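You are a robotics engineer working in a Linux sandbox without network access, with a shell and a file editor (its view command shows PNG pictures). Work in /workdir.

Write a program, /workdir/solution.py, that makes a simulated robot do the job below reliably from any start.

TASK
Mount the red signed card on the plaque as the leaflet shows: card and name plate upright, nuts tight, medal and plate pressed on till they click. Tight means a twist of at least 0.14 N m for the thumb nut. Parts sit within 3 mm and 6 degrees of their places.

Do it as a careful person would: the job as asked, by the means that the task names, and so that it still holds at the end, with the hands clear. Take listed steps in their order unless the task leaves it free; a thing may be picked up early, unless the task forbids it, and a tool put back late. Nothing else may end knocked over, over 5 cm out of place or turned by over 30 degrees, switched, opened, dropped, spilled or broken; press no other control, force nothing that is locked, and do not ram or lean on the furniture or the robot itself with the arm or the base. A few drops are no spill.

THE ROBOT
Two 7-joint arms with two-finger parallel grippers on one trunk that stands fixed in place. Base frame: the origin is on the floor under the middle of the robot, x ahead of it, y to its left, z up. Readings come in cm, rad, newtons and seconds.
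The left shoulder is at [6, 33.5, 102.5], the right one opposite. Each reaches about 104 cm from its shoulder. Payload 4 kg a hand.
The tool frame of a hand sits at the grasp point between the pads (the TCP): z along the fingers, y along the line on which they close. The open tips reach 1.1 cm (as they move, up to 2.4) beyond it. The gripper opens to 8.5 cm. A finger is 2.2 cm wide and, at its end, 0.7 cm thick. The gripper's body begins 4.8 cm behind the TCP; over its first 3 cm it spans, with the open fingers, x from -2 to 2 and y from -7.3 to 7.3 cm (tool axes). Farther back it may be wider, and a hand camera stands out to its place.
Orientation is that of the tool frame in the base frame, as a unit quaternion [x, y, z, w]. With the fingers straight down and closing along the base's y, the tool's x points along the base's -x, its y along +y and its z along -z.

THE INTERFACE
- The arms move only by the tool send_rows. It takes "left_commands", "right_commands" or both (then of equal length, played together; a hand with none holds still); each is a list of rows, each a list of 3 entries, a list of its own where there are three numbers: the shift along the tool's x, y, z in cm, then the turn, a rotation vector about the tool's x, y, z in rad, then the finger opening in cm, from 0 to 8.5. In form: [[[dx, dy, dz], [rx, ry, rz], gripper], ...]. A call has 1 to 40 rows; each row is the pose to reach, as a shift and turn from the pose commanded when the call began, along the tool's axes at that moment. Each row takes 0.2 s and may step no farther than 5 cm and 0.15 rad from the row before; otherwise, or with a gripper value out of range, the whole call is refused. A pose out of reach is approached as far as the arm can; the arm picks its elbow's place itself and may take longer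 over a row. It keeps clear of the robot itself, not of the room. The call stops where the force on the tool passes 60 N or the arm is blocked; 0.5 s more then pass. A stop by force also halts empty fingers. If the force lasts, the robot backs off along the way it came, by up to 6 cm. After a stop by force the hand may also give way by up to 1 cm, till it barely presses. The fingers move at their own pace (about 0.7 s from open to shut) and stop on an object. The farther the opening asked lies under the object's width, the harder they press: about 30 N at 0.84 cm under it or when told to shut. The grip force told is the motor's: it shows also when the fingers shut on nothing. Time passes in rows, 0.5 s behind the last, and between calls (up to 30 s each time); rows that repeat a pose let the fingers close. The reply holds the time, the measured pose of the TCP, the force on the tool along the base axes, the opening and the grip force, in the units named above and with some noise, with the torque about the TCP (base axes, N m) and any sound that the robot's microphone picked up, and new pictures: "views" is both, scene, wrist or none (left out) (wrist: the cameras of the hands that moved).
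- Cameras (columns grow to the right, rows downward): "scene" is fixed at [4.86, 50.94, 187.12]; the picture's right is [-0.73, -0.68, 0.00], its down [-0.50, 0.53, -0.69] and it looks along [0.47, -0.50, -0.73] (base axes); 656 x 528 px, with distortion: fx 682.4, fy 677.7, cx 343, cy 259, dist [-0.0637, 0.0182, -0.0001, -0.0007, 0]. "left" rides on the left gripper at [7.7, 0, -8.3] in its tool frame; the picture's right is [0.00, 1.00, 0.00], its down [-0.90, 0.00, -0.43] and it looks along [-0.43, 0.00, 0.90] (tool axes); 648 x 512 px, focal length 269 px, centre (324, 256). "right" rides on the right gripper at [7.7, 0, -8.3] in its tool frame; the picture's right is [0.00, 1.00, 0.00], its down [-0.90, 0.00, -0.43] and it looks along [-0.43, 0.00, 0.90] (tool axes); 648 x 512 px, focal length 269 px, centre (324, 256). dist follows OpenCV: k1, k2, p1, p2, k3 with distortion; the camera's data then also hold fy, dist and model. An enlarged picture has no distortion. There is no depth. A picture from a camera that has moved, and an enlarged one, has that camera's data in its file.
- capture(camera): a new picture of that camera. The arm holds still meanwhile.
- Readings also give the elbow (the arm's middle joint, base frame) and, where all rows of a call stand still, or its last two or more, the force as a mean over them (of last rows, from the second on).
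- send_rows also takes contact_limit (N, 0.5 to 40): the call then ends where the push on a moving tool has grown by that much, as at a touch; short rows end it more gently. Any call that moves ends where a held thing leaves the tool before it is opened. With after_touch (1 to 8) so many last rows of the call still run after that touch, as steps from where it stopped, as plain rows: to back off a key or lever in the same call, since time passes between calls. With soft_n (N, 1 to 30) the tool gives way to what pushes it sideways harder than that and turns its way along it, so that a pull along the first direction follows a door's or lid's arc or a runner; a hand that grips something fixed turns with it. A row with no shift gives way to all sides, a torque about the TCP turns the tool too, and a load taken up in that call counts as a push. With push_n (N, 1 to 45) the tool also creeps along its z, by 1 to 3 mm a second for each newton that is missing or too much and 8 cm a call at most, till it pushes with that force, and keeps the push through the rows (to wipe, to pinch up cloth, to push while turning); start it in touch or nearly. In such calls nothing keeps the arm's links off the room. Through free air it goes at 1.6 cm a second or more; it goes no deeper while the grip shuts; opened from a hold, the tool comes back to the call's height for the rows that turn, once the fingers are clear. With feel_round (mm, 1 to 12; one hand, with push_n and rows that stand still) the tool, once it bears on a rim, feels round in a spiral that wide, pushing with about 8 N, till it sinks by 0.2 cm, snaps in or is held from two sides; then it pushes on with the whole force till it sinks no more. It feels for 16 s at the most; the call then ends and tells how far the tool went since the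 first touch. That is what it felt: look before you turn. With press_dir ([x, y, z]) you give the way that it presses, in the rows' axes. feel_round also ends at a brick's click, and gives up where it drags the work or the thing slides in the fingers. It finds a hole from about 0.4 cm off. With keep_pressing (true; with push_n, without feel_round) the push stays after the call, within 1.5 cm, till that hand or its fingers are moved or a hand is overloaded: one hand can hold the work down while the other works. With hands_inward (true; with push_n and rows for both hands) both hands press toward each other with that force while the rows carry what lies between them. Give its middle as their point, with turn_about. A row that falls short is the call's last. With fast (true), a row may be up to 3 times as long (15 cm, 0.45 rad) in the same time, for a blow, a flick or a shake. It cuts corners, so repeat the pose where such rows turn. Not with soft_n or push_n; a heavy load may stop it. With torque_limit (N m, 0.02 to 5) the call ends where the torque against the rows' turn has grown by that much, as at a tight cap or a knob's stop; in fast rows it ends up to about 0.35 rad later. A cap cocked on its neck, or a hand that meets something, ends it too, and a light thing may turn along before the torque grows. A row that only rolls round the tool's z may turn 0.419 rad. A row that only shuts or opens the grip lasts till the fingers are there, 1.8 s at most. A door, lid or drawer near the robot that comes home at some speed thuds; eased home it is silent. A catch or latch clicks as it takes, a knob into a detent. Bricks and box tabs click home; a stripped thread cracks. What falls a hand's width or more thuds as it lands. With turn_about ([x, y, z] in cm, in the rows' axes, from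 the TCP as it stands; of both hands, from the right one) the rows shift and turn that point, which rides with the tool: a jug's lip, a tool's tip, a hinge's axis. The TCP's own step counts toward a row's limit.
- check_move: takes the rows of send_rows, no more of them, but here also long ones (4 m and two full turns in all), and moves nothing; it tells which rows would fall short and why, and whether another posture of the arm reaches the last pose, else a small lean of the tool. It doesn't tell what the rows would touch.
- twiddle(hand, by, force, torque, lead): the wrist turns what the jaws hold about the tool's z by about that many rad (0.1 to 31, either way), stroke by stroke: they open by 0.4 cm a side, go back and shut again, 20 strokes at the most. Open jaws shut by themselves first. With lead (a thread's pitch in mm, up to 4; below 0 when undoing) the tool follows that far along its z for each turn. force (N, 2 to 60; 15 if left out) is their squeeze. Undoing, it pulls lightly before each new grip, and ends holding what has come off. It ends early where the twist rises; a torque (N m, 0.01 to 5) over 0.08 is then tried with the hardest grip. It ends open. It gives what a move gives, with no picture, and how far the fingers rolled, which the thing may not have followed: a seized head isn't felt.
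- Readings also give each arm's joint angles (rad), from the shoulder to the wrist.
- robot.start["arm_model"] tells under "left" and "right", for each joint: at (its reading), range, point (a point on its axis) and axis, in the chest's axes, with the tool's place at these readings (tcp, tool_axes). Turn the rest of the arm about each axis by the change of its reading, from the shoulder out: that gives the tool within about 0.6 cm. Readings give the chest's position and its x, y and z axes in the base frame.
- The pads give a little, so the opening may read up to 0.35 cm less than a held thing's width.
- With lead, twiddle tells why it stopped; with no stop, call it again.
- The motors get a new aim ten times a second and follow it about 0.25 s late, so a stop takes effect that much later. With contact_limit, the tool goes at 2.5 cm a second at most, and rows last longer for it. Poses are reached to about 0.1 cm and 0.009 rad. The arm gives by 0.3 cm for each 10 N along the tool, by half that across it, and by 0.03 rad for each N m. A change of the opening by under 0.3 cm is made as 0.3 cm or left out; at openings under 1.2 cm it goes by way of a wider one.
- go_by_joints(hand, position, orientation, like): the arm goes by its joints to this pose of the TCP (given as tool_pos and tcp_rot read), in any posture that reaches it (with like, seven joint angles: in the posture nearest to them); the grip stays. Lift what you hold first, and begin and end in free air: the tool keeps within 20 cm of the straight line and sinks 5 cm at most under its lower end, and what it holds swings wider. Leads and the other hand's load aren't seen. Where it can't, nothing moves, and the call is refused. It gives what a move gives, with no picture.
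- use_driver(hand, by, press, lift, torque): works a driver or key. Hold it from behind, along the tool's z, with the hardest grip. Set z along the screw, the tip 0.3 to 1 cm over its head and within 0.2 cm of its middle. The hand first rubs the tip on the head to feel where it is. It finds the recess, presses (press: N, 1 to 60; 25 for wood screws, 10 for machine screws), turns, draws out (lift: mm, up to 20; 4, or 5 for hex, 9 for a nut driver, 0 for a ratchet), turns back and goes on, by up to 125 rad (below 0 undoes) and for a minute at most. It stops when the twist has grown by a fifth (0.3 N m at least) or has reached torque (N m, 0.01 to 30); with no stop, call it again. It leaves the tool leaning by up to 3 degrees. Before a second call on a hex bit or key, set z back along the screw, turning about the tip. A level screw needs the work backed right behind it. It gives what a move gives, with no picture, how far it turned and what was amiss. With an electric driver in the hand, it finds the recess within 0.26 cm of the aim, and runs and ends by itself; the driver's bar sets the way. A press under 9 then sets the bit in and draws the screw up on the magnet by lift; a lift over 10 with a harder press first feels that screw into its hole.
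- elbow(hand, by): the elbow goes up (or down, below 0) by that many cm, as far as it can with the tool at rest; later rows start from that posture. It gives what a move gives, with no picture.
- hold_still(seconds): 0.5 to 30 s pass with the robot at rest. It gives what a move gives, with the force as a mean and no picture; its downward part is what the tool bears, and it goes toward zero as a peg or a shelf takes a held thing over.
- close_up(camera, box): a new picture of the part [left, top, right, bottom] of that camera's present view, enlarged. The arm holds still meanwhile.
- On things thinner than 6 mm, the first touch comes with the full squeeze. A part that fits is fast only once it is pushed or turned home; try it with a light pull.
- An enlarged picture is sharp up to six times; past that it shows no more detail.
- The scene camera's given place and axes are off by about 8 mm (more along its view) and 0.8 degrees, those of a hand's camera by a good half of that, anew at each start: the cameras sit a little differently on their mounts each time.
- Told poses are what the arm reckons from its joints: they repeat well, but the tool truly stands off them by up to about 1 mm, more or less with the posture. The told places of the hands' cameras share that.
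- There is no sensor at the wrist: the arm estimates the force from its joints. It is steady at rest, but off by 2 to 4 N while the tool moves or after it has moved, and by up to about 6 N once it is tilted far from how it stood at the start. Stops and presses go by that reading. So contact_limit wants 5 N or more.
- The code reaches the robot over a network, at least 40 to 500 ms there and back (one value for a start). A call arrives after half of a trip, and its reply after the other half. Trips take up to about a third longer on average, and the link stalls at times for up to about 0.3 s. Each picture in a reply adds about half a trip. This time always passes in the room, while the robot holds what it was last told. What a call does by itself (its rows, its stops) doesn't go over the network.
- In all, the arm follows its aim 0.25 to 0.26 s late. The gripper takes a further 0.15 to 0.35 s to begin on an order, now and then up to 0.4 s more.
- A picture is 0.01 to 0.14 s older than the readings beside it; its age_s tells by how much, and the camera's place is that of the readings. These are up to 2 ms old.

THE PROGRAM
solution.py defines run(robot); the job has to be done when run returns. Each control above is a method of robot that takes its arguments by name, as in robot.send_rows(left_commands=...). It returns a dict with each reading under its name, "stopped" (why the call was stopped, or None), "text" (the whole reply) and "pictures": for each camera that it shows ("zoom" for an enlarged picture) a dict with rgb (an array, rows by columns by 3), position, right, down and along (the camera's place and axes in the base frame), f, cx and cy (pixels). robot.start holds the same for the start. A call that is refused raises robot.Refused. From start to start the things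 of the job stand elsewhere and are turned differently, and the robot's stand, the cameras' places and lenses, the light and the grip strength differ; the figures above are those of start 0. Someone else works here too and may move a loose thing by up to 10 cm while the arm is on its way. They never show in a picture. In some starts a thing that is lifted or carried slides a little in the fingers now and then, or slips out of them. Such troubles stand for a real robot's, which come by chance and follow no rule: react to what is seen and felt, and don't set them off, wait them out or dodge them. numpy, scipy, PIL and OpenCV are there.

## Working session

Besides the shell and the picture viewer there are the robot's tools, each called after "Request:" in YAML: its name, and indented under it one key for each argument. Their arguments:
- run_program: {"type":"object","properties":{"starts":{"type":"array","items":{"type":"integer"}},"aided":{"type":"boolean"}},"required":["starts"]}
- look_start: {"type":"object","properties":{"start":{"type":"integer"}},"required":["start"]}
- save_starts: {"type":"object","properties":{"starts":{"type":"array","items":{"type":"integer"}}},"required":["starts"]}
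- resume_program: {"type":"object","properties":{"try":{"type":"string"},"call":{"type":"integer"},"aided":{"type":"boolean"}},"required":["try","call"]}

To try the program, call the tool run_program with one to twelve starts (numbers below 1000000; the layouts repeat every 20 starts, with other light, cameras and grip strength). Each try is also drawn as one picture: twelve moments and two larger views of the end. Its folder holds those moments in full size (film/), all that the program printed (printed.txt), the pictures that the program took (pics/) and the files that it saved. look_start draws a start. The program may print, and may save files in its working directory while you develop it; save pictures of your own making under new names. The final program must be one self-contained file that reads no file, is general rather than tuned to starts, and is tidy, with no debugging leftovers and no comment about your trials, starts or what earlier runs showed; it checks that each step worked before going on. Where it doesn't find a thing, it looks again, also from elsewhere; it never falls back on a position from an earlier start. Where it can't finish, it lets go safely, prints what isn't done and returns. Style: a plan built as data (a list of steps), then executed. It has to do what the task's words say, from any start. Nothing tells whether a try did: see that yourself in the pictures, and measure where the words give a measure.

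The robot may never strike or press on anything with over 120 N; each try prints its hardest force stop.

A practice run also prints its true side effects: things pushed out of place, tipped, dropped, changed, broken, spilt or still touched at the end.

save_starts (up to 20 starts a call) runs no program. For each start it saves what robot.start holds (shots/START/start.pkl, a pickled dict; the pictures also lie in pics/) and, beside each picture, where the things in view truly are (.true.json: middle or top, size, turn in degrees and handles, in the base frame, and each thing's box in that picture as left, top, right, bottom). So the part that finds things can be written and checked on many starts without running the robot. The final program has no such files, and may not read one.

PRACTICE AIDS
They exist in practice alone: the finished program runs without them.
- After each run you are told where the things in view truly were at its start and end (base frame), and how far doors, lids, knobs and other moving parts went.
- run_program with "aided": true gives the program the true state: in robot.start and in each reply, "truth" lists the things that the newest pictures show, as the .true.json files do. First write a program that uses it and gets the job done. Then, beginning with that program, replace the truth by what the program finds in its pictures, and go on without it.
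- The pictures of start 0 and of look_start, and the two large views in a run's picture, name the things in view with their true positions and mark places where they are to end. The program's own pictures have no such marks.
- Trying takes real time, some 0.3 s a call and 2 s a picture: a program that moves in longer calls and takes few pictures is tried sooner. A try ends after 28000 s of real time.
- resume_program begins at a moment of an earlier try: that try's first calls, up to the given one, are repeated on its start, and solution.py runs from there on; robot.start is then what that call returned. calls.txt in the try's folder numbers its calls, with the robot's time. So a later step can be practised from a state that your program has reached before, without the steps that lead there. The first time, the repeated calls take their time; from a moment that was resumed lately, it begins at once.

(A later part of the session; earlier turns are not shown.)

```bash
cd /workdir && cat src/50_find.py src/60_bench.py
```

```text
# ---------------------------------------------------------------------------------------------
# Finding things in pictures
# ---------------------------------------------------------------------------------------------

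def ramp(values, none, full):
    return np.clip((values - none) / (full - none), 0, 1)


def look_of(image, valid, scale):
    """Per pixel: how much it has of each colour, and the doubled direction of its edges."""
    image = image.astype(np.float32) / 255
    hue, purity, light = cv2.split(cv2.cvtColor(cv2.GaussianBlur(image, (0, 0), 0.6), cv2.COLOR_RGB2HSV))
    hue = (hue + 60) % 360 - 60
    plain = ramp(purity, 0.32, 0.2)
    grey = image.mean(2)
    around = cv2.morphologyEx(grey, cv2.MORPH_OPEN, np.ones((2 * int(0.3 * scale) + 3,) * 2, np.uint8))
    layers = {
        "yellow": ramp(hue, 30, 50) * ramp(hue, 64, 56) * ramp(purity, 0.15, 0.35) * ramp(light, 0.2, 0.35),
        "wood": ramp(hue, 24, 29) * ramp(hue, 62, 52) * ramp(purity, 0.2, 0.3) * ramp(light, 0.12, 0.22),
        "walnut": ramp(hue, 0, 8) * ramp(hue, 33, 28) * ramp(purity, 0.1, 0.25) * ramp(light, 0.62, 0.5),
        "red": ramp(abs(hue), 27, 19) * ramp(purity, 0.35, 0.55),
        "green": ramp(abs(hue - 130), 50, 35) * ramp(purity, 0.12, 0.3) * ramp(light, 0.08, 0.16),
        "blue": ramp(abs(hue - 215), 30, 20) * ramp(purity, 0.3, 0.5),
        "black": ramp(light, 0.38, 0.28) * ramp(purity, 0.55, 0.35),
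        "grey": plain,
        "white": plain * ramp(light, 0.5, 0.7),
        "line": plain * ramp((grey - around) / (around + 0.15), 0.03, 0.15),
    }
    logs = np.log(image + 0.1)
    slopes = cv2.Sobel(logs, -1, 1, 0) + 1j * cv2.Sobel(logs, -1, 0, 1)
    edges = (slopes ** 2).sum(2) / ((abs(slopes) ** 2).sum(2) + 0.3)
    layers["cos"], layers["sin"] = edges.real, edges.imag
    valid = cv2.erode(valid.astype(np.uint8), np.ones((3, 3), np.uint8))
    return {name: (layer * valid).astype(np.float32) for name, layer in layers.items()}


@lru_cache(maxsize=None)
def stencils(kind, detail):
    """A scale (pixels to the cm), and for each heading of the thing the weights on each layer."""
    shape = kind.shape
    scale = np.clip(detail / shape.radius, 2.0, detail / 3.5)
    half = int((1.1 * shape.radius + 1.8) * scale)
    chosen, across, _ = shape.edges(np.array([0.01, 0.01, 500.0]))
    level = abs(shape.tangents[chosen, 2]) < 0.5
    points, across = shape.points[chosen[level], :2], across[level, 0] + 1j * across[level, 1]
    span = 2 * np.pi / kind.alike
    count = max(1, round(span * shape.radius * scale / 2.5))
    result = []
    for angle in np.arange(count) * span / count:
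        to_pixels = scale * turn(z=angle)[:2, :2].T
        columns, rows = np.round(points @ to_pixels + half).astype(int).T
        edges = np.zeros((2 * half + 1,) * 2, complex)
        np.add.at(edges, (rows, columns), (across * np.exp(1j * angle)) ** 2 / len(points))
        layers = {"cos": edges.real, "sin": edges.imag}
        for colour, outline, hole, weight in kind.paint:
            area = np.zeros(edges.shape)
            for polygon, value in ((outline, 1), (hole, 0)):
                if polygon is not None:
                    cv2.fillPoly(area, [np.round(16 * (polygon @ to_pixels + half)).astype(np.int32)], value, shift=4)
            layers[colour] = layers.get(colour, 0) + weight * area / area.sum()
        result.append((angle, {name: layer.astype(np.float32) for name, layer in layers.items()}))
    return scale, result


def sweep(kind, view, middle, extent, count=1):
    """The likeliest level poses of a thing within `extent` (x, y) of a point, at its height."""
    scale, headings = stencils(kind, 36 if max(extent) < 8 or kind is cover else 20)
    plane, border = shift(*middle), len(headings[0][1]["cos"]) // 2
    size = tuple(2 * (int(length * scale) + border) + 1 for length in extent)
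    fine = int(np.ceil(7 / scale))
    layers = look_of(*view.flatten(plane, (size[0] * fine, size[1] * fine), scale * fine), scale * fine)
    layers = {name: cv2.resize(layers[name], size, interpolation=cv2.INTER_AREA) for name in headings[0][1]}
    best = angles = None
    for angle, weights in headings:
        cues = {name: cv2.matchTemplate(layers[name], stencil, cv2.TM_CCORR) for name, stencil in weights.items()}
        cues["cos"] += cues.pop("sin")
        scores = np.prod([np.maximum(cue, 0) + 0.03 for cue in cues.values()], 0) ** (1 / len(cues))
        if best is None:
            best, angles = scores, np.full(scores.shape, angle)
        angles[scores > best] = angle
        best = np.maximum(best, scores)
    found = []
    for _ in range(count):
        row, column = np.unravel_index(best.argmax(), best.shape)
        position = on_plane(plane, size, scale, [column + border, row + border])
        found.append(Fit(shift(*position) @ turn(z=angles[row, column]), float(best[row, column])))
        cv2.circle(best, (int(column), int(row)), int(1.3 * kind.shape.radius * scale), -9.0, -1)
    return found


def lettering(pose, views):
    """How much print the plate shows where the ends of its long upper line belong."""
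    patches = [cv2.remap(view.smooth(), view.project(apply(pose, points))[None].astype(np.float32), None,
                         cv2.INTER_LINEAR).sum(2) for view in views for points in LONG_LINE_ENDS]
    return sum(patch.std() / (patch.mean() + 30) for patch in patches)


def best_fits(shape, poses, views, reaches, count, play=FREE):
    return sorted((fit(shape, pose, views, reaches, play) for pose in poses), key=lambda found: -found.score)[:count]


def measure_at(kind, views, near, taken):
    """The best fit of a thing that lies at about a point's height in any of its ways, and its colours' match."""
    shape, colour, poses = kind.shape, 0.0, []
    reach = np.clip(0.08 * shape.radius, 0.35, 0.6)
    for view in views:
        sightings = (sighting for sighting in sweep(kind, view, near, (3.0, 3.0), 1 + len(taken))
                     if all(off_line(view.eye, sighting.pose[:3, 3], point) > 1.3 for point in taken))
        for sighting in islice(sightings, 1):
            colour = max(colour, sighting.score)
            guesses = [sighting.pose @ turn(z=end) @ lie
                       for end in ((0.0,) if kind.alike > 1 else (0.0, np.pi)) for lie in (np.eye(4), *kind.lies)]
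            for found in best_fits(shape, guesses, [view], (reach, 0.7 * reach, 0.4 * reach, 0.1), 3):
                sight = unit(found.pose[:3, 3] - view.eye)
                poses += [shift(*sight * depth) @ found.pose for depth in (-1.6, -0.8, 0.0, 0.8, 1.6)]
    poses = [found.pose @ turn(z=twist) for found in best_fits(shape, poses, views, (reach, 0.6 * reach, 0.12), 4)
             for twist in ((-0.17, 0.0, 0.17) if kind is nut else (0.0,))]
    fits = (found for found in best_fits(shape, poses, views, FINE, len(poses))
            if all(np.linalg.norm(found.pose[:3, 3] - point) > 1.3 for point in taken)
            and all(view.holds(view.project(found.pose[:3, 3])) for view in views))
    return next(fits, Fit(shift(*near), 0.0)), colour


def measure(kind, views, near, taken=()):
    """Fit a thing that lies near a point, or above or below it; also tell how well its colours match.

    taken: the middles of other things like it, which are to be passed over
    """
    results = []
    for place in near + np.outer((0.0, 2.2, -2.2), UP):
        results.append(measure_at(kind, views, place, taken))
        found = results[-1][0]
        if found.score > kind.sure and abs(found.pose[2, 3] - place[2]) > 1.0:
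            results.append(measure_at(kind, views, found.pose[:3, 3], taken))
        best = max((found for found, _ in results), key=lambda found: found.score)
        if best.score > 1.45 * kind.sure:
            break
    if kind is plate and lettering(best.pose @ turn(z=np.pi), views) > lettering(best.pose, views):
        best = fit(kind.shape, best.pose @ turn(z=np.pi), views, FINE)
    return best, max(colour for _, colour in results)


def calibration(kind, views, near):
    """The change of the camera's mount that makes all views show the thing in one place."""
    near = measure(kind, views[1:2], near)[0].pose[:3, 3]
    poses = [sweep(kind, view, near, (3.0, 3.0))[0].pose for view in views]
    poses = [fit(kind.shape, pose, [view], (0.4, 0.3, 0.2, 0.12), LEVEL).pose for pose, view in zip(poses, views)]
    for index, pose in enumerate(poses):
        poses[index] = pose @ turn(z=np.pi * round(wrap(heading(poses[0]) - heading(pose)) / np.pi))
    anchor, change = poses[0], np.zeros(12)
    for reach in (0.12, 0.08, 0.05):
        sights = []
        for pose, view in zip(poses, views):
            pose = fit(kind.shape, pose, [view], (reach, reach)).pose
            points, across, offsets, clarity = find_edges(kind.shape, pose, view, reach)
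            local = inverse(view.camera)
            normals = across @ local[:3, :3].T
            heights = np.sum(normals * apply(local @ pose, points), 1) + offsets
            sights.append((local, points, normals, heights, clarity / (1 + (2 * offsets / reach) ** 2)))

        def misses(x):
            pose, mount = anchor @ nudge(x[6:]), inverse(nudge(x[:6]))
            return np.concatenate([weights * (np.sum(normals * apply(mount @ local @ pose, points), 1) - heights)
                                   for local, points, normals, heights, weights in sights])

        change = least_squares(misses, change, loss="soft_l1", f_scale=0.01, x_scale=[1, 1, 1, 0.05, 0.05, 0.05] * 2).x
        pose, correction = anchor @ nudge(change[6:]), nudge(change[:6])
        poses = [view.camera @ inverse(view.camera @ correction) @ pose for view in views]
    return correction, min(fit(kind.shape, pose, [view], (0.08,), FIXED).score for pose, view in zip(poses, views))


# ---------------------------------------------------------------------------------------------
# What is on the table, and how the hands get about in it
# ---------------------------------------------------------------------------------------------

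@dataclass(eq=False)
class Thing:
    """A thing where it was last seen.

    seen_by, views: the arm that measured it there, and its pictures
    seat: once it is mounted, its pose on the plaque
    """
    kind: Kind
    pose: np.ndarray
    seen_by: Arm = None
    views: list = field(default_factory=list)
    seat: np.ndarray = None

    @property
    def middle(self):
        return apply(self.pose, [0, 0, self.kind.shape.low[2] / 2])

    def outline(self, margin):
        return apply(self.pose, self.kind.shape.box(margin))


class Bench:
    """The table's height, the things on it, and the bounds that the hands keep within."""

    def __init__(self):
        self.table, self.things = -np.inf, []
        self.back, self.right = np.inf, -np.inf

    def all(self, kind):
        return [thing for thing in self.things if thing.kind is kind]

    @property
    def plaque(self):
        return self.all(plaque)[0]

    def parts(self, skip=None):
        """Shape and pose of each part that may hide something."""
        return [(thing.kind.shape, thing.pose) for thing in self.things if thing.kind.grips and thing is not skip]

    def move_plaque(self, pose):
        self.plaque.pose = pose
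        for thing in self.things:
            if thing.seat is not None:
                thing.pose = pose @ thing.seat

    def keep_off_walls(self, shoulder):
        """The light tent and the wall stand beyond the things: go no farther than the hand's size past them."""
        places = np.array([thing.pose[:3, 3] for thing in self.things])
        self.back, self.right = places[:, 0].max() + 12.0, min(places[:, 1].min(), shoulder[1] - 3.0) - 12.0

    def gaps(self, points, skip=()):
        """How far each point stays from the table, the bounds and the things."""
        gaps = np.min([points[:, 2] - self.table, self.back - points[:, 0], points[:, 1] - self.right], 0)
        for thing in self.things:
            if thing not in skip:
                shape, box = thing.kind.shape, thing.outline(2.5)
                near = np.flatnonzero(points[:, 2] < box[:, 2].max())
                local = apply(inverse(thing.pose), points[near])
                inside = np.all((local > shape.low - 2.5) & (local < shape.high + 2.5), 1)
                if inside.any():
                    gaps[near[inside]] = np.minimum(gaps[near[inside]], shape.distance(local[inside]))
        return np.minimum(gaps, 2.5)

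    def surface(self, points, skip=()):
        """The height of what lies uppermost at the place of each point."""
        floor, heights = at_height(points[:, :2], self.table), np.zeros(len(points))
        for thing in self.things:
            if thing not in skip:
                local = inverse(thing.pose)
                rays = np.tile(-local[:3, 2], (len(points), 1))
                heights = np.maximum(heights, -Shape.meets(apply(local, floor), rays, thing.kind.shape.faces))
        return self.table + heights

    def resting(self, thing, pose):
        """About how a thing lies when let down from a pose: a broad one tips onto what bears it."""
        shape = thing.kind.shape
        slope, pose = (0.7, shift(*pose[:3, 3]) @ turn(z=heading(pose))) if thing.kind.is_broad else (0.0, pose)
        points = apply(pose, shape.filling())
        lacks = self.surface(points, (thing,)) - points[:, 2]
        levers = np.c_[np.ones(len(points)), points[:, :2] - pose[:2, 3]]
        lift, along_x, along_y = linprog([1, 0, 0], -levers, -lacks, bounds=[(None, None), *[(-slope, slope)] * 2]).x
        return placed(swing(UP, unit([-along_x, -along_y, 1])) @ pose, pose[:3, 3] + lift * UP)

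    def bears(self, thing, pose):
        """Whether a thing can lie at a pose: not sunk in the table, nor high over it with nothing near."""
        points = apply(pose, thing.kind.shape.filling())
        return -0.6 < points[:, 2].min() - self.table < RAIL_HEIGHT + 1.6 or abs(self.gaps(points, (thing,)).min()) < 0.6

    def spread(self):
        """The least and the greatest x and y of the plaque and the rests."""
        points = np.vstack([thing.outline(0.0) for kind in (plaque, frame_rest, card_rest) for thing in self.all(kind)])
        return points.min(0)[:2], points.max(0)[:2]

    def astray(self, point):
        """How far a point lies outside the part of the table that the plaque and the rests take up."""
        low, high = self.spread()
        return np.linalg.norm(point[:2] - np.clip(point[:2], low + 1.5, high - 1.5))

    def is_around(self, point):
        """Whether a point lies in the part of the table where things may be."""
        low, high = self.spread()
        aside = 22.0 if self.all(frame_rest) and self.all(card_rest) else 45.0
        return np.all((point[:2] > low - (12.0, aside)) & (point[:2] < high + (22.0, aside)))

    def room(self, tool, opening, skip=(), load=None):
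        """Room to spare around a hand and its load (points in the tool frame); below 0 it is too tight."""
        points, margins = hand_points(round(opening, 1))
        room = np.min(self.gaps(apply(tool, points), skip) - margins)
        return room if load is None else min(room, self.gaps(apply(tool, load), skip).min())

    def route(self, arm, goal, opening):
        """A clear path between two poses in free air: straight, or as low as may be over the things."""
        skip, load, points = (), None, hand_points(round(opening, 1))[0]
        if arm.holding:
            skip, load = (arm.holding,), apply(arm.held, arm.holding.kind.shape.box(0.0, 7))
            points = np.vstack([points, load])

        def raised(pose, height, back):
            lift = self.table + height - apply(pose, points)[:, 2].min()
            return arm.within_reach(shift(-back, 0, max(lift, 0.0)) @ pose, 2.0)

        def end_first(stops):
            """The same route with a broad load turned along it, so that it would bridge the gaps if it fell."""
            loads = [stop @ arm.held for stop in stops[1:3]]
            course = np.arctan2(*(loads[1] - loads[0])[1::-1, 3])
            options = [[arm.within_reach(shift(*pose[:3, 3]) @ turn(z=course + side - heading(pose))
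                                         @ shift(*-pose[:3, 3]) @ stop, 2.0) for pose, stop in zip(loads, stops[1:3])]
                       for side in (-np.pi / 2, np.pi / 2)]
            rolls = [np.array([arm.posture(pose)[2] for pose in (stops[0], *turned, goal)]) for turned in options]
            efforts = [abs(np.diff(roll)).sum() + 100 * (abs(roll).max() > WRIST_ROLL_LIMIT) for roll in rolls]
            return [stops[0], *options[np.argmin(efforts)], *stops[3:]] if min(efforts) < 100 else stops

        routes = [[goal]] + [[raised(arm.pose, height, 0), raised(arm.pose, height, back),
                              raised(goal, height, back), raised(goal, height, 0), goal]
                             for heights in ((3.4, 4.5, 5.7, 6.6), (10.0, 14.0), (28.0,))
                             for back in (0, 4, 8, 14) for height in heights]
        if arm.holding and arm.holding.kind.is_broad and apart(arm.pose @ arm.held, goal @ arm.held)[0] > 6.0:
            routes = [*map(end_first, routes[1:5]), *routes]
        wanted = min(0.8, *(self.room(end, opening, skip, load) - 0.1 for end in (arm.pose, goal)))
        spare = min(1.0, *(arm.posture(end)[0] - 0.2 for end in (arm.pose, goal)))
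        for stops in routes:
            legs = [(a, b) for a, b in zip([arm.pose] + stops, stops) if not np.allclose(a, b, atol=0.01)]
            probes = [pose for leg in legs for pose in arm.line(*leg, step=1.0)]
            if all(arm.posture(pose)[0] > spare and self.room(pose, opening, skip, load) > wanted for pose in probes):
                step = 3.0 if arm.holding else 4.5
                return [pose for a, b in legs for pose in arm.line(a, b, step) + [b]] or [goal]
        raise arm.fail(f"there is no clear way for the {arm.name} hand", goal)

    def vantage(self, arm, target, height, aside):
        """A tool pose in free air from which the camera looks down on a point."""
        outward = np.arctan2(*(target - arm.shoulder)[1::-1])
        tool = pointing_down(target, outward) @ turn(y=0.35)
        eye = apply(shift(*target) @ turn(z=outward), [0.0, aside, height])
        tool = arm.within_reach(placed(tool, eye - tool[:3, :3] @ arm.mount[:3, 3]))
        for _ in range(20):
            if self.room(tool, MAX_OPENING) > 1.0:
                break
            tool = arm.within_reach(shift(-0.4, 0.2, 0.5) @ tool)
        return tool


class Motion:
    """Takes the hands about in free air; one works over the table while the other waits aside."""

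    def __init__(self, robot, bench):
        self.bench = bench
        self.arms = [Arm(robot, name) for name in ("left", "right")]

    def nearest(self, point):
        return min(self.arms, key=lambda arm: np.linalg.norm(point - arm.shoulder))

    @staticmethod
    def waiting_place(arm):
        return pointing_down(arm.shoulder + WAITING_PLACE, 0.0)

    def get_ready(self):
        """Bring both hands in front of their shoulders, elbows up and wrists unwound."""
        for arm in self.arms:
            home = self.waiting_place(arm)
            if abs(arm.position[1]) > abs(home[1, 3]) + 2.5:
                inside = [min(arm.position[0], 33.0), home[1, 3], max(arm.position[2], home[2, 3])]
                arm.move(arm.rolled_to(placed(arm.pose, inside), np.clip(arm.roll, -2.8, 2.8)))
            try:
                arm.unwind(home)
            except Setback:
                arm.move(home)
            if np.linalg.norm(arm.position - home[:3, 3]) > 1.0:
                raise Setback(f"the {arm.name} hand did not get to its waiting place")

    def park(self, arm):
        """Take a hand to its waiting place, and undo there what its arm has wound up."""
        home = self.waiting_place(arm)
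        try:
            if np.linalg.norm(arm.position - home[:3, 3]) > 1.0:
                self.travel(arm, home, arm.grip)
        except Setback:
            if not arm.is_wound:
                raise
            arm.move(arm.within_reach(placed(arm.pose, [*arm.position[:2], home[2, 3]])))
        if arm.is_wound:
            dbg('UNWIND', arm.name, arm.joints)  #DBG
            arm.unwind(home)

    def go(self, arm, goal, opening=MAX_OPENING):
        for other in self.arms:
            if other is not arm:
                self.park(other)
        if arm.is_wound and not arm.holding:
            self.park(arm)
        self.travel(arm, goal, arm.grip if arm.holding else opening)

    def travel(self, arm, goal, opening):
        for _ in range(2):
            if not arm.follow(self.bench.route(arm, goal, opening), opening):
                arm.rest()
                arm.expect_load()
                raise arm.fail(f"the {arm.name} hand was stopped on its way", goal)
            arm.raise_elbow()
            if np.all(np.less(apart(arm.measured, goal), (0.6, 0.05))):
                return
            dbg('SHORT', arm.name, goal, arm.pose, arm.joints, arm.posture(goal))  #DBG
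        raise arm.fail(f"the {arm.name} hand fell short of its goal", goal)
```

```bash
cd /workdir && cat src/70_eyes.py src/80_grasps.py
```

```text
# ---------------------------------------------------------------------------------------------
# Looking
# ---------------------------------------------------------------------------------------------

# Places of a hand's camera for looking over the table, from its shoulder: ahead, inward, up.
STATIONS = (((32, 0, 38), (32, 22, 38)), ((40, -2, 36), (40, 15, 36), (25, 12, 36)))
# Poses for calibrating a camera: the wrist's roll, then the tool's shift (x, y) and turn (x, y).
CALIBRATION_POSES = ((-2.1, 0, 0, 0, 0), (0, 0, 0, 0, 0), (0, -3, 0, 0, 0.4),
                     (0, -3, -5, 0.3, 0.15), (0, -3, 5, -0.3, 0.15), (2.1, 0, 0, 0, 0))


class Eyes:
    """Finds things with the hands' cameras and keeps the bench's record of them true."""

    def __init__(self, bench, motion):
        self.bench, self.motion = bench, motion
        self.overview = []

    def look_over(self, stations):
        self.overview = []
        for arm in self.motion.arms:
            for ahead, inward, up in stations:
                eye = arm.shoulder + [ahead, -arm.side * inward, up]
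                tool = pointing_down(eye, 0.0) @ turn(y=0.44)
                self.motion.go(arm, placed(tool, eye - tool[:3, :3] @ arm.mount[:3, 3]))
                self.overview.append(arm.look(eye + corners((-15, 34), (-26, 26), (-46,))))
        dpic('overview', self.overview)  #DBG

    def overviews(self):
        """The overview at hand, if any, and then new ones from other places."""
        new = STATIONS[::-1] if self.overview else STATIONS
        if self.overview:
            yield self.overview
        for stations in new:
            self.look_over(stations)
            yield self.overview

    def is_free(self, point, view, sought):
        """Whether what shows at a point is neither a drawing on the leaflet nor another known thing."""
        for thing in self.bench.things:
            if thing.kind is leaflet:
                local = apply(inverse(thing.pose), [view.eye, point])
                if LEAFLET.depth(local[0], local[1:])[0] < 0:
                    return False
            elif thing is not sought and (thing.kind is sought.kind or thing.kind.shape.radius < 4):
                if off_line(view.eye, point, thing.middle) < thing.kind.shape.radius + 0.3:
                    return False
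        return True

    def sightings(self, sought, count):
        """Where the overview shows something like the thing sought, the likeliest place first."""
        kind, found, distinct = sought.kind, [], []
        for view in self.overview:
            middle = [view.eye[0] + 10, view.eye[1], self.bench.table + kind.height]
            found += [sighting for sighting in sweep(kind, view, middle, (26, 28), 3 * count)
                      if self.bench.is_around(sighting.pose[:3, 3])
                      and self.is_free(sighting.pose[:3, 3], view, sought)]
        for sighting in sorted(found, key=lambda sighting: -sighting.score):
            if sighting.score > 0.15 and all(np.linalg.norm((sighting.pose - other.pose)[:3, 3]) > 2.0
                                             for other in distinct):
                distinct.append(sighting)
        return distinct[:count]

    def find_table(self):
        """The plaque's rough pose, which gives the table's height."""
        for views in self.overviews():
            inner = sorted(views, key=lambda view: abs(view.eye[1]))[:2]
            guesses = sorted((sweep(plaque, view, view.eye + [10, 0, -drop], (26, 28))[0]
                              for view in inner for drop in range(32, 62, 3)), key=lambda sighting: -sighting.score)
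            poses = [guess.pose @ turn(z=quarter * np.pi / 2) for guess in guesses[:8] for quarter in range(4)]
            found = best_fits(PLAQUE_AFAR, poses, views, (1.5, 1.0, 0.8, 0.8), 1, LEVEL)[0]
            dbg('table', guesses[0].score, found.score, found.pose)  #DBG
            if guesses[0].score > 0.35 and found.score > 0.45:
                self.bench.table = found.pose[2, 3] - plaque.height
                self.bench.things = [Thing(plaque, found.pose)]
                return
        raise Setback("the plaque is not to be seen")

    def find_fixture(self, kind):
        """The leaflet or a rest: these are only to be kept clear of, so the overview will do."""
        self.bench.things = [thing for thing in self.bench.things if thing.kind is not kind]
        probe, lean = (leaflet_foot, turn(x=LEAFLET_SLOPE)) if kind is leaflet else (kind, np.eye(4))
        for views in self.overviews():
            fits = [(sighting.score, fit(kind.shape, sighting.pose @ lean, views, (1.2, 0.9, 0.6, 0.6), SLIDING))
                    for sighting in self.sightings(Thing(probe, np.eye(4)), 4)]
            dbg('fixture', kind.name, *[_f(c) + '/' + _f(f.score) + _f(f.pose) for c, f in fits[:3]])  #DBG
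            fits = [(colour * found.score ** 2, found.pose) for colour, found in fits if found.score > kind.sure]
            if fits:
                self.bench.things.append(Thing(kind, max(fits, key=lambda pair: pair[0])[1]))
                return
        raise Setback(f"the {kind.name} is not to be seen")

    def calibrate(self, arm):
        """Find how the camera truly sits on the hand, from views all round a flat thing with sharp edges."""
        for _ in self.overviews():
            targets = [(rank, np.linalg.norm(sighting.pose[:3, 3] - arm.shoulder), kind, sighting.pose[:3, 3])
                       for kind in (cover, card)
                       for rank, sighting in enumerate(self.sightings(Thing(kind, np.eye(4)), 2))]
            for _, distance, kind, point in sorted(targets, key=lambda target: target[:2]):
                if distance > 75:
                    continue
                above, views = arm.within_reach(pointing_down(point + 12 * UP, 0.0), 5.0), []
                for roll, x, y, about_x, about_y in CALIBRATION_POSES:
                    tool = arm.rolled_to(above, roll) @ shift(x, y) @ turn(about_x, about_y)
                    self.motion.go(arm, arm.within_reach(tool))
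                    views.append(arm.look(point + at_height(disc(kind.shape.radius + 2.5), 0)))
                correction, score = calibration(kind, views, point)
                dbg('calibrate', arm.name, kind.name, point, score, correction[:3, 3], np.degrees(rotvec(correction)))  #DBG
                if score > kind.sure and np.linalg.norm(correction[:3, 3]) < 2.5:
                    arm.mount = arm.mount @ correction
                    return
                dpic('calfail', views)  #DBG
        raise Setback(f"the {arm.name} camera could not be calibrated")

    def close_views(self, arm, kind, point):
        """Two enlarged views down on a point, one from either side."""
        radius, views = kind.shape.radius, []
        height = 16.0 + 0.65 * radius
        tools = [self.bench.vantage(arm, point, height, side * 0.28 * height) for side in (-1, 1)]
        for tool in sorted(tools, key=lambda tool: np.linalg.norm(tool[:3, 3] - arm.position)):
            self.motion.go(arm, tool)
            views.append(arm.look(point + at_height(disc(radius + 2.0), 0)))
        return views

    def inspect(self, thing, point, arm=None):
        """Look closely at a place; if the thing lies there or close by, take down its pose."""
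        kind = thing.kind
        taken = [other.middle for other in self.bench.all(kind)
                 if other is not thing and np.linalg.norm((other.middle - point)[:2]) < 8.0]
        for _ in range(2):
            looker = arm or self.motion.nearest(point)
            views = self.close_views(looker, kind, point)
            found, colour = measure(kind, views, point, taken)
            above = apply(found.pose, kind.shape.hull)[:, 2].min() - self.bench.table
            dbg('inspect', looker.name, kind.name, point, '->', found.pose, 'fit', found.score, 'colour', colour, 'above', above)  #DBG
            dpic('inspect ' + kind.name, views, (kind.name, found.pose))  #DBG
            if found.score < 0.6 * kind.sure or colour < kind.tint or not -3.0 < above < 6.0:
                return False
            if np.linalg.norm((found.pose[:3, 3] - point)[:2]) < 2.0:
                break
            point = found.pose[:3, 3]
        if found.score < kind.sure or (kind.grips and not self.bench.bears(thing, found.pose)):
            return False
        thing.pose, thing.seen_by, thing.views = found.pose, looker, views
        return True

    def search(self, thing):
        """Look all over the table for a thing, and then closely at each place that may be it."""
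        for _ in self.overviews():
            for sighting in self.sightings(thing, 4):
                dbg('sighting', thing.kind.name, sighting.score, sighting.pose)  #DBG
                if self.inspect(thing, sighting.pose[:3, 3]):
                    return thing
        raise Setback(f"the {thing.kind.name} is not to be seen")

    def locate(self, thing, arm=None):
        """Measure a thing afresh; search for it if it is no longer where it was."""
        if not self.inspect(thing, thing.middle + 0.4 * UP, arm):
            self.overview = []
            self.search(thing)

    def locate_plaque(self, arm):
        """Measure the plaque with this arm's camera; what is mounted on it goes along."""
        board = self.bench.plaque
        for _ in range(3):
            views = self.close_views(arm, plaque, board.pose[:3, 3])
            found = fit(PLAQUE, board.pose, views, (0.3, 0.2, *FINE), LEVEL, hidden_by=self.bench.parts())
            dbg('plaque', arm.name, found.pose, found.score)  #DBG
            if board.views and found.score > plaque.sure:
                self.bench.move_plaque(found.pose)
                board.seen_by, board.views = arm, views
                return
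            self.locate(board, arm)
            self.bench.move_plaque(board.pose)
        raise Setback("the plaque could not be measured")

    def confirm(self, arm, thing, play=FREE, hidden_by=()):
        """One more look at a thing, from where the hand is: refine its pose, or tell that it has moved."""
        shape, view = thing.kind.shape, arm.look(thing.outline(0.6))
        found = fit(shape, thing.pose, thing.views + [view], FINE, play, hidden_by=hidden_by)
        score = fit(shape, found.pose, [view], (0.1, 0.08), FIXED, hidden_by=hidden_by).score
        dbg('confirm', thing.kind.name, (found.pose - thing.pose)[:3, 3], np.degrees(rotvec(inverse(thing.pose) @ found.pose)), 'joint', found.score, 'own', score)  #DBG
        dpic('confirm ' + thing.kind.name, thing.views + [view], (thing.kind.name, found.pose))  #DBG
        if score < 0.7 * thing.kind.sure:
            thing.seen_by = None
            raise arm.fail(f"the {thing.kind.name} is not where it was")
        return found.pose

    def check_hold(self, arm):
        """Measure how the thing sits between the fingers; tell whether it could be made out."""
        kind = arm.holding.kind
        view = arm.look(apply(arm.pose @ arm.held, kind.shape.box(0.7)))
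        arm.expect_load()
        tool, pad = view.tool, shift(z=tip_reach(arm.opening) - 0.3)
        firm = fit(kind.shape, tool @ arm.held, [view], FINE, HELD_FIRMLY, tool)
        slides = [tool @ pad @ shift(x, 0, z) @ turn(y=angle) @ inverse(pad) @ arm.held
                  for x, z, angle in product((-0.5, 0, 0.5), (0, 0.4), (-0.2, 0, 0.2))]
        loose = max((fit(kind.shape, pose, [view], (0.35, 0.25, *FINE), HELD_LOOSELY, tool) for pose in slides),
                    key=lambda found: found.score)
        found = firm if firm.score > 0.78 * loose.score else loose
        dbg('hold', kind.name, 'FIRM' if found is firm else 'SLID', *[_f(f.score) + _f((inverse(tool) @ f.pose - arm.held)[:3, 3]) + _f(np.degrees(rotvec(inverse(tool) @ f.pose @ inverse(arm.held)))[1]) for f in (firm, loose)])  #DBG
        dpic('hold ' + kind.name, [view], (kind.name, found.pose))  #DBG
        if found.score > 0.75 * kind.sure:
            arm.held = inverse(tool) @ found.pose
        return found.score > 0.75 * kind.sure


# ---------------------------------------------------------------------------------------------
# Choosing how to take a thing, and where to bring it first if it cannot go on at once
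# ---------------------------------------------------------------------------------------------

SLACK, LEAST_SLACK = 0.9, 0.5    # how much wider than a thing the fingers come and go
APPROACH = 2.4                   # the last stretch to a thing, along the fingers
DROP = 0.16                      # from how high over its seat a part may be let go
GIVE = 0.15                      # how far the fingertips may be pushed back by what a thing lies on
STEEPEST = 1.2                   # how far the hand may lean
TOPPLE = 0.85                    # the slope at which a thing held by its faces is stood down, to topple flat


@dataclass(eq=False)
class Transfer:
    """One way to take a thing (`held` is its pose in the tool frame) and the pose to bring it to.

    With no width, the shut fingertips press on top of it.
    """
    arm: Arm
    held: np.ndarray
    width: float
    goal: np.ndarray = None
    final: bool = False


@lru_cache(maxsize=None)
def holds(kind):
    """Every way the pads can hold a thing: how poor each is, the thing's pose in the tool frame, its width."""
    result = []
    for grip, end in product(kind.grips, (-np.pi / 2, np.pi / 2)):
        depth, pitches = grip.waist + grip.bite, np.arange(-grip.pitches, min(grip.pitches + 1, 24)) * np.pi / 24
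        for pitch, offset, along, less in product(pitches, np.unique(np.linspace(-grip.span, grip.span, 7)),
                                                  (0.0, -0.6, 0.6), (0.0, 0.1, 0.2, 0.4)):
            if depth - less > 0.12:
                tool = (grip.frame @ turn(z=end) @ turn(x=np.pi) @ shift(offset) @ turn(y=pitch)
                        @ shift(along, 0, grip.bite - less - tip_reach(grip.width)))
                result.append((grip.cost + 0.25 * abs(offset) + 0.3 * abs(along) + less / depth, inverse(tool), grip.width))
    return tuple(map(np.array, zip(*result)))


def cheapest_first(options, *surcharges):
    """Yield (cost, item) in the order of the cost plus the item's surcharges, worked out only as needed."""
    heap = [(cost, index, 0, item) for index, (cost, item) in enumerate(options)]
    heapq.heapify(heap)
    while heap:
        cost, index, paid, item = heapq.heappop(heap)
        if paid == len(surcharges):
            yield cost, item
        elif (extra := surcharges[paid](item)) < np.inf:
            heapq.heappush(heap, (cost + extra, index, paid + 1, item))


def cheapest(options, *surcharges):
    return next(cheapest_first(options, *surcharges), (np.inf, None))


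def lean(tool):
    """Angle between the fingers and straight down."""
    return np.arccos(np.clip(-tool[..., 2, 2], -1, 1))


def stretch(way, pose):
    """How awkward it is for the arm to hold a thing at this pose; infinite if out of reach."""
    tool = pose @ inverse(way.held)
    postures = [way.arm.posture(stop) for stop in (tool, tool @ shift(z=-1.0))]
    spare, bends, rolls = min(posture[0] for posture in postures), *np.abs(postures).T[1:]
    failures = sum(np.linalg.norm((failure - tool)[:2, 3]) < 2.5 and apart(failure, tool)[1] < 0.3
                   for failure in way.arm.failures)
    if (spare < 0.1 or bends.min() < 0.35 or bends.max() > 2.0 or rolls.max() > WRIST_ROLL_LIMIT
            or failures > 2 or way.arm.is_hemmed_in(tool)):
        return np.inf
    return (0.8 * failures ** 2 + 0.1 * max(0.0, 6.0 - spare) + 0.8 * max(0.0, 2.0 - spare)
            + 0.4 * max(0.0, rolls.max() - 2.0) + 0.01 * rolls.max() + 0.003 * np.linalg.norm(tool[:3, 3] - way.arm.shoulder))


class Planner:
    """Weighs the ways of taking a thing by the arms' reach and the room around the hand."""

    def __init__(self, bench, arms):
        self.bench, self.arms = bench, arms

    def forget_failures(self):
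        for arm in self.arms:
            arm.failures.clear()

    def tightness(self, thing, way, pose, give=GIVE):
        """How cramped the hand is when it holds the thing at this pose; infinite if it does not fit in."""
        def room(back, slack):
            return self.bench.room(tool @ shift(z=-back), way.width + slack, (thing,))

        tool = pose @ inverse(way.held)
        stages = ((give, 0.0), (give, LEAST_SLACK), (1.2, LEAST_SLACK), (APPROACH, LEAST_SLACK))
        if any(room(*stage) < -0.02 for stage in stages):
            return np.inf
        return (2.0 * max(0.0, -room(0.0, 0.0))
                + 3.0 * max(0.0, 0.25 - min(room(back, SLACK) for back in (0.3, 1.2, APPROACH))))

    def opening_round(self, thing, tool, width):
        """How wide the fingers may open round a thing."""
        roomy = all(self.bench.room(tool @ shift(z=-back), width + SLACK, (thing,)) > 0 for back in (0.3, 1.2, APPROACH))
        return min(MAX_OPENING, width + (SLACK if roomy else LEAST_SLACK))

    def ways(self, thing, pose, slant=np.pi, offset=np.inf):
        """(cost, Transfer) for each hold that does not lean the hand too far with the thing at this pose.

        slant, offset: how askew and how far off the middle the thing may sit between the fingers
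        """
        costs, helds, widths = holds(thing.kind)
        tools = pose[:3, :3] @ helds[:, :3, :3].transpose(0, 2, 1)
        usable = (lean(tools) < STEEPEST) & (lean(helds) <= slant) & (abs(helds[:, 0, 3]) <= offset)
        return [(cost + 0.1 * (arm is not thing.seen_by), Transfer(arm, held, width)) for arm in self.arms
                for cost, held, width in zip(*(values[usable] for values in (costs + 0.7 * lean(tools), helds, widths)))]

    def best_pick(self, thing, pose, ways):
        return cheapest(ways, lambda way: stretch(way, pose), lambda way: self.tightness(thing, way, pose))

    def onto_seat(self, thing, pose, seat):
        """The cost and the best way of taking a thing from a pose straight to its seat, if there is one."""
        kind = thing.kind
        goals = [seat @ turn(z=index * 2 * np.pi / kind.alike) for index in range(kind.alike)]
        ways = self.ways(thing, pose, 0.01, 0.01) if kind is nut else self.ways(thing, pose, 0.7, 2.6)
        at_start = lru_cache(maxsize=None)(lambda way: self.tightness(thing, way, pose))
        cost, move = cheapest([(cost + 1.5 * lean(way.held), (way, goal)) for cost, way in ways for goal in goals],
                              lambda move: stretch(move[0], pose) + stretch(*move), lambda move: at_start(move[0]),
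                              lambda move: self.tightness(thing, move[0], shift(z=DROP) @ move[1], 0.0))
        return cost, move and replace(move[0], goal=move[1], final=True)

    def spots(self, thing, rails):
        """Places where a thing can be laid: on the rests, and a broad one on their rails or beside the studs."""
        spots = [self.bench.plaque.pose @ shift(5.2)] if thing.kind.is_broad else []
        for kind, places in ((frame_rest, FRAME_RAILS), (card_rest, CARD_RAILS)):
            for rest in self.bench.all(kind):
                spots += [rest.pose @ shift(x, y) for x, y in product((-6.5, -3, 0, 3, 6.5), (-6, -3.2))]
                spots += [rest.pose @ shift(x, y, RAIL_HEIGHT) for x, y in places if rails]
        return spots

    @staticmethod
    def releases(kind, way, sideways):
        """Poses in which a thing so held may be let go: (cost, that pose, the pose it then comes to lie in)."""
        line, side = way.held[1, :3], np.sign(way.held[2, 0])
        if abs(line[2]) > 0.5:
            hinge = shift(side * kind.shape.high[0])
            return [(0.0, hinge @ turn(y=side * TOPPLE) @ inverse(hinge), np.eye(4))]
        square = turn(z=-np.arctan2(line[1], line[0]))
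        if sideways:
            return [(0.0, turn(x=tip) @ square, turn(x=tip) @ square) for tip in (np.pi / 2, -np.pi / 2)]
        return [(abs(tip), turn(x=tip) @ square, square) for tip in (0.0, *kind.tips, *np.negative(kind.tips))]

    def lay_downs(self, thing, ways, sideways=False):
        """Ways to lay a thing down, each with another pose that it comes to lie in."""
        shape, options, used = thing.kind.shape, [], set()
        places = {rails: [(0.01 * np.linalg.norm(spot[:3, 3] - thing.middle) - 0.3 * (spot[2, 3] - self.bench.table),
                           spot @ turn(z=angle)) for spot in self.spots(thing, rails) for angle in np.arange(12) * np.pi / 6]
                  for rails in (False, True)}
        for cost, way in ways:
            for extra, *poses in self.releases(thing.kind, way, sideways):
                released, lying = (shift(z=-apply(pose, shape.hull)[:, 2].min()) @ pose for pose in poses)
                tool, (points, margins) = released @ inverse(way.held), hand_points(round(way.width, 1))
                fall = max(0.0, np.max(margins - apply(tool, points)[:, 2]))
                if lean(tool) < STEEPEST and fall < 0.45:
                    options += [(cost + extra + lean(tool) + 2.0 * fall + far, (way, place, shift(z=fall) @ released, lying))
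                                for far, place in places[thing.kind.is_broad and tilt(released) < 0.1]]

        def key(pose):
            return (*np.round(pose[:2, 3] / 2), *np.round(pose[:2, 2 if sideways else 0], 1))

        def crowded(move):
            _, place, _, lying = move
            if key(place @ lying) in used:
                return np.inf
            under = self.bench.surface(apply(place @ lying, shape.filling() * (1 + 0.5 / shape.radius)), (thing,))
            return 0.0 if under.max() < place[2, 3] + 0.1 else np.inf

        for _, (way, place, released, lying) in cheapest_first(
                options, lambda move: stretch(move[0], move[1] @ move[2]), crowded,
                lambda move: self.tightness(thing, move[0], move[1] @ move[2], 0.0)):
            if key(place @ lying) not in used:
                used.add(key(place @ lying))
                yield replace(way, goal=place @ released), place @ lying

    def picks(self, thing, pose):
        """For each arm and each slant of the thing between the fingers, the best way to take it."""
        groups = {}
        for cost, way in self.ways(thing, pose):
            slant = (way.arm, way.width, *np.round(way.held[:3, 2], 2), round(way.held[0, 3], 1))
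            groups.setdefault(slant, []).append((cost, way))
        return [best for group in groups.values() if (best := self.best_pick(thing, pose, group))[1]]

    def by_way_of_a_rest(self, thing, pose, seat, sideways):
        """A first move that lays the thing where it can be taken better: face up, or else on its side."""
        for way, lying in islice(self.lay_downs(thing, self.picks(thing, pose), sideways), 12 if sideways else 60):
            if self.by_way_of_a_rest(thing, lying, seat, False) if sideways else self.onto_seat(thing, lying, seat)[1]:
                return way
        return None

    def pressing(self, thing, goal, top):
        """The cost and the best way of keeping the shut fingertips at a point on a thing while it goes to a pose."""
        options = []
        for arm, angle, pitch in product(self.arms, np.arange(8) * np.pi / 4, (0.0, -0.3, 0.3, -0.6, 0.6)):
            tool = (pointing_down(top, heading(thing.pose) + angle) @ turn(y=pitch)
                    @ shift(1.1 * np.sign(pitch), 0, -tip_reach(0.0)))
            options.append((3.0 * abs(pitch) + 0.1 * abs(np.sin(2 * angle)) + 0.1 * (arm is not thing.seen_by),
                            Transfer(arm, inverse(tool) @ thing.pose, 0.0, goal)))
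        return cheapest(options, lambda way: stretch(way, thing.pose) + stretch(way, goal),
                        lambda way: max(self.tightness(thing, way, between(thing.pose, goal, share))
                                        for share in np.linspace(0, 1, 5)))

    def by_dragging(self, thing):
        """A way to drag a thing that cannot be taken as it lies to where it lies flat and free.

        A broad thing that leans is pressed at its high edge, which tips it level, and drawn uphill.
        """
        def gap(pose):
            return self.bench.gaps(apply(shift(z=0.2) @ pose, shape.filling()), (thing,)).min()

        def way_to(lying):
            return self.pressing(thing, shift(*(lying - start)[:2, 3]) @ thing.pose, top)

        shape, start, uphill = thing.kind.shape, thing.pose, np.zeros(2)
        top = np.r_[thing.middle[:2], apply(start, shape.hull)[:, 2].max()]
        if thing.kind.is_broad and tilt(start) > 0.1:
            slope, uphill = start[2, :2], -unit(start[:2, 2])
            top = apply(start, [*slope / np.max(abs(slope) / (shape.high[:2] - 0.2)), 0])
            start = shift(*top) @ swing(start[:3, 2], UP) @ shift(*-top) @ start
        options, wanted = [], min(0.0, gap(start) - 0.05)
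        for course in unit(disc(1.0, sides=16)):
            for length in np.arange(1, 17) / 2:
                moved = shift(*length * course) @ start
                if (gap(moved) < wanted or course @ uphill < 0.5 * uphill @ uphill
                        or self.bench.astray(moved[:3, 3]) > self.bench.astray(start[:3, 3])):
                    break
                if length % 1 == 0:
                    lying = self.bench.resting(thing, moved)
                    options.append((0.12 * abs(length - 3) + 6.0 * tilt(lying), lying))
        _, lying = cheapest(options, lambda lying: way_to(lying)[0],
                            lambda lying: min(2.0, self.best_pick(thing, lying, self.ways(thing, lying, 0.01))[0]))
        return None if lying is None else way_to(lying)[1]

    def next_transfer(self, thing, seat):
        way = (self.onto_seat(thing, thing.pose, seat)[1] or self.by_way_of_a_rest(thing, thing.pose, seat, False)
               or thing.kind in (nut, plate) and self.by_way_of_a_rest(thing, thing.pose, seat, True)
               or self.by_dragging(thing))
        if not way:
            thing.seen_by = None
            self.forget_failures()
            raise Setback(f"there is no way to take the {thing.kind.name} as it lies")
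        return way
```

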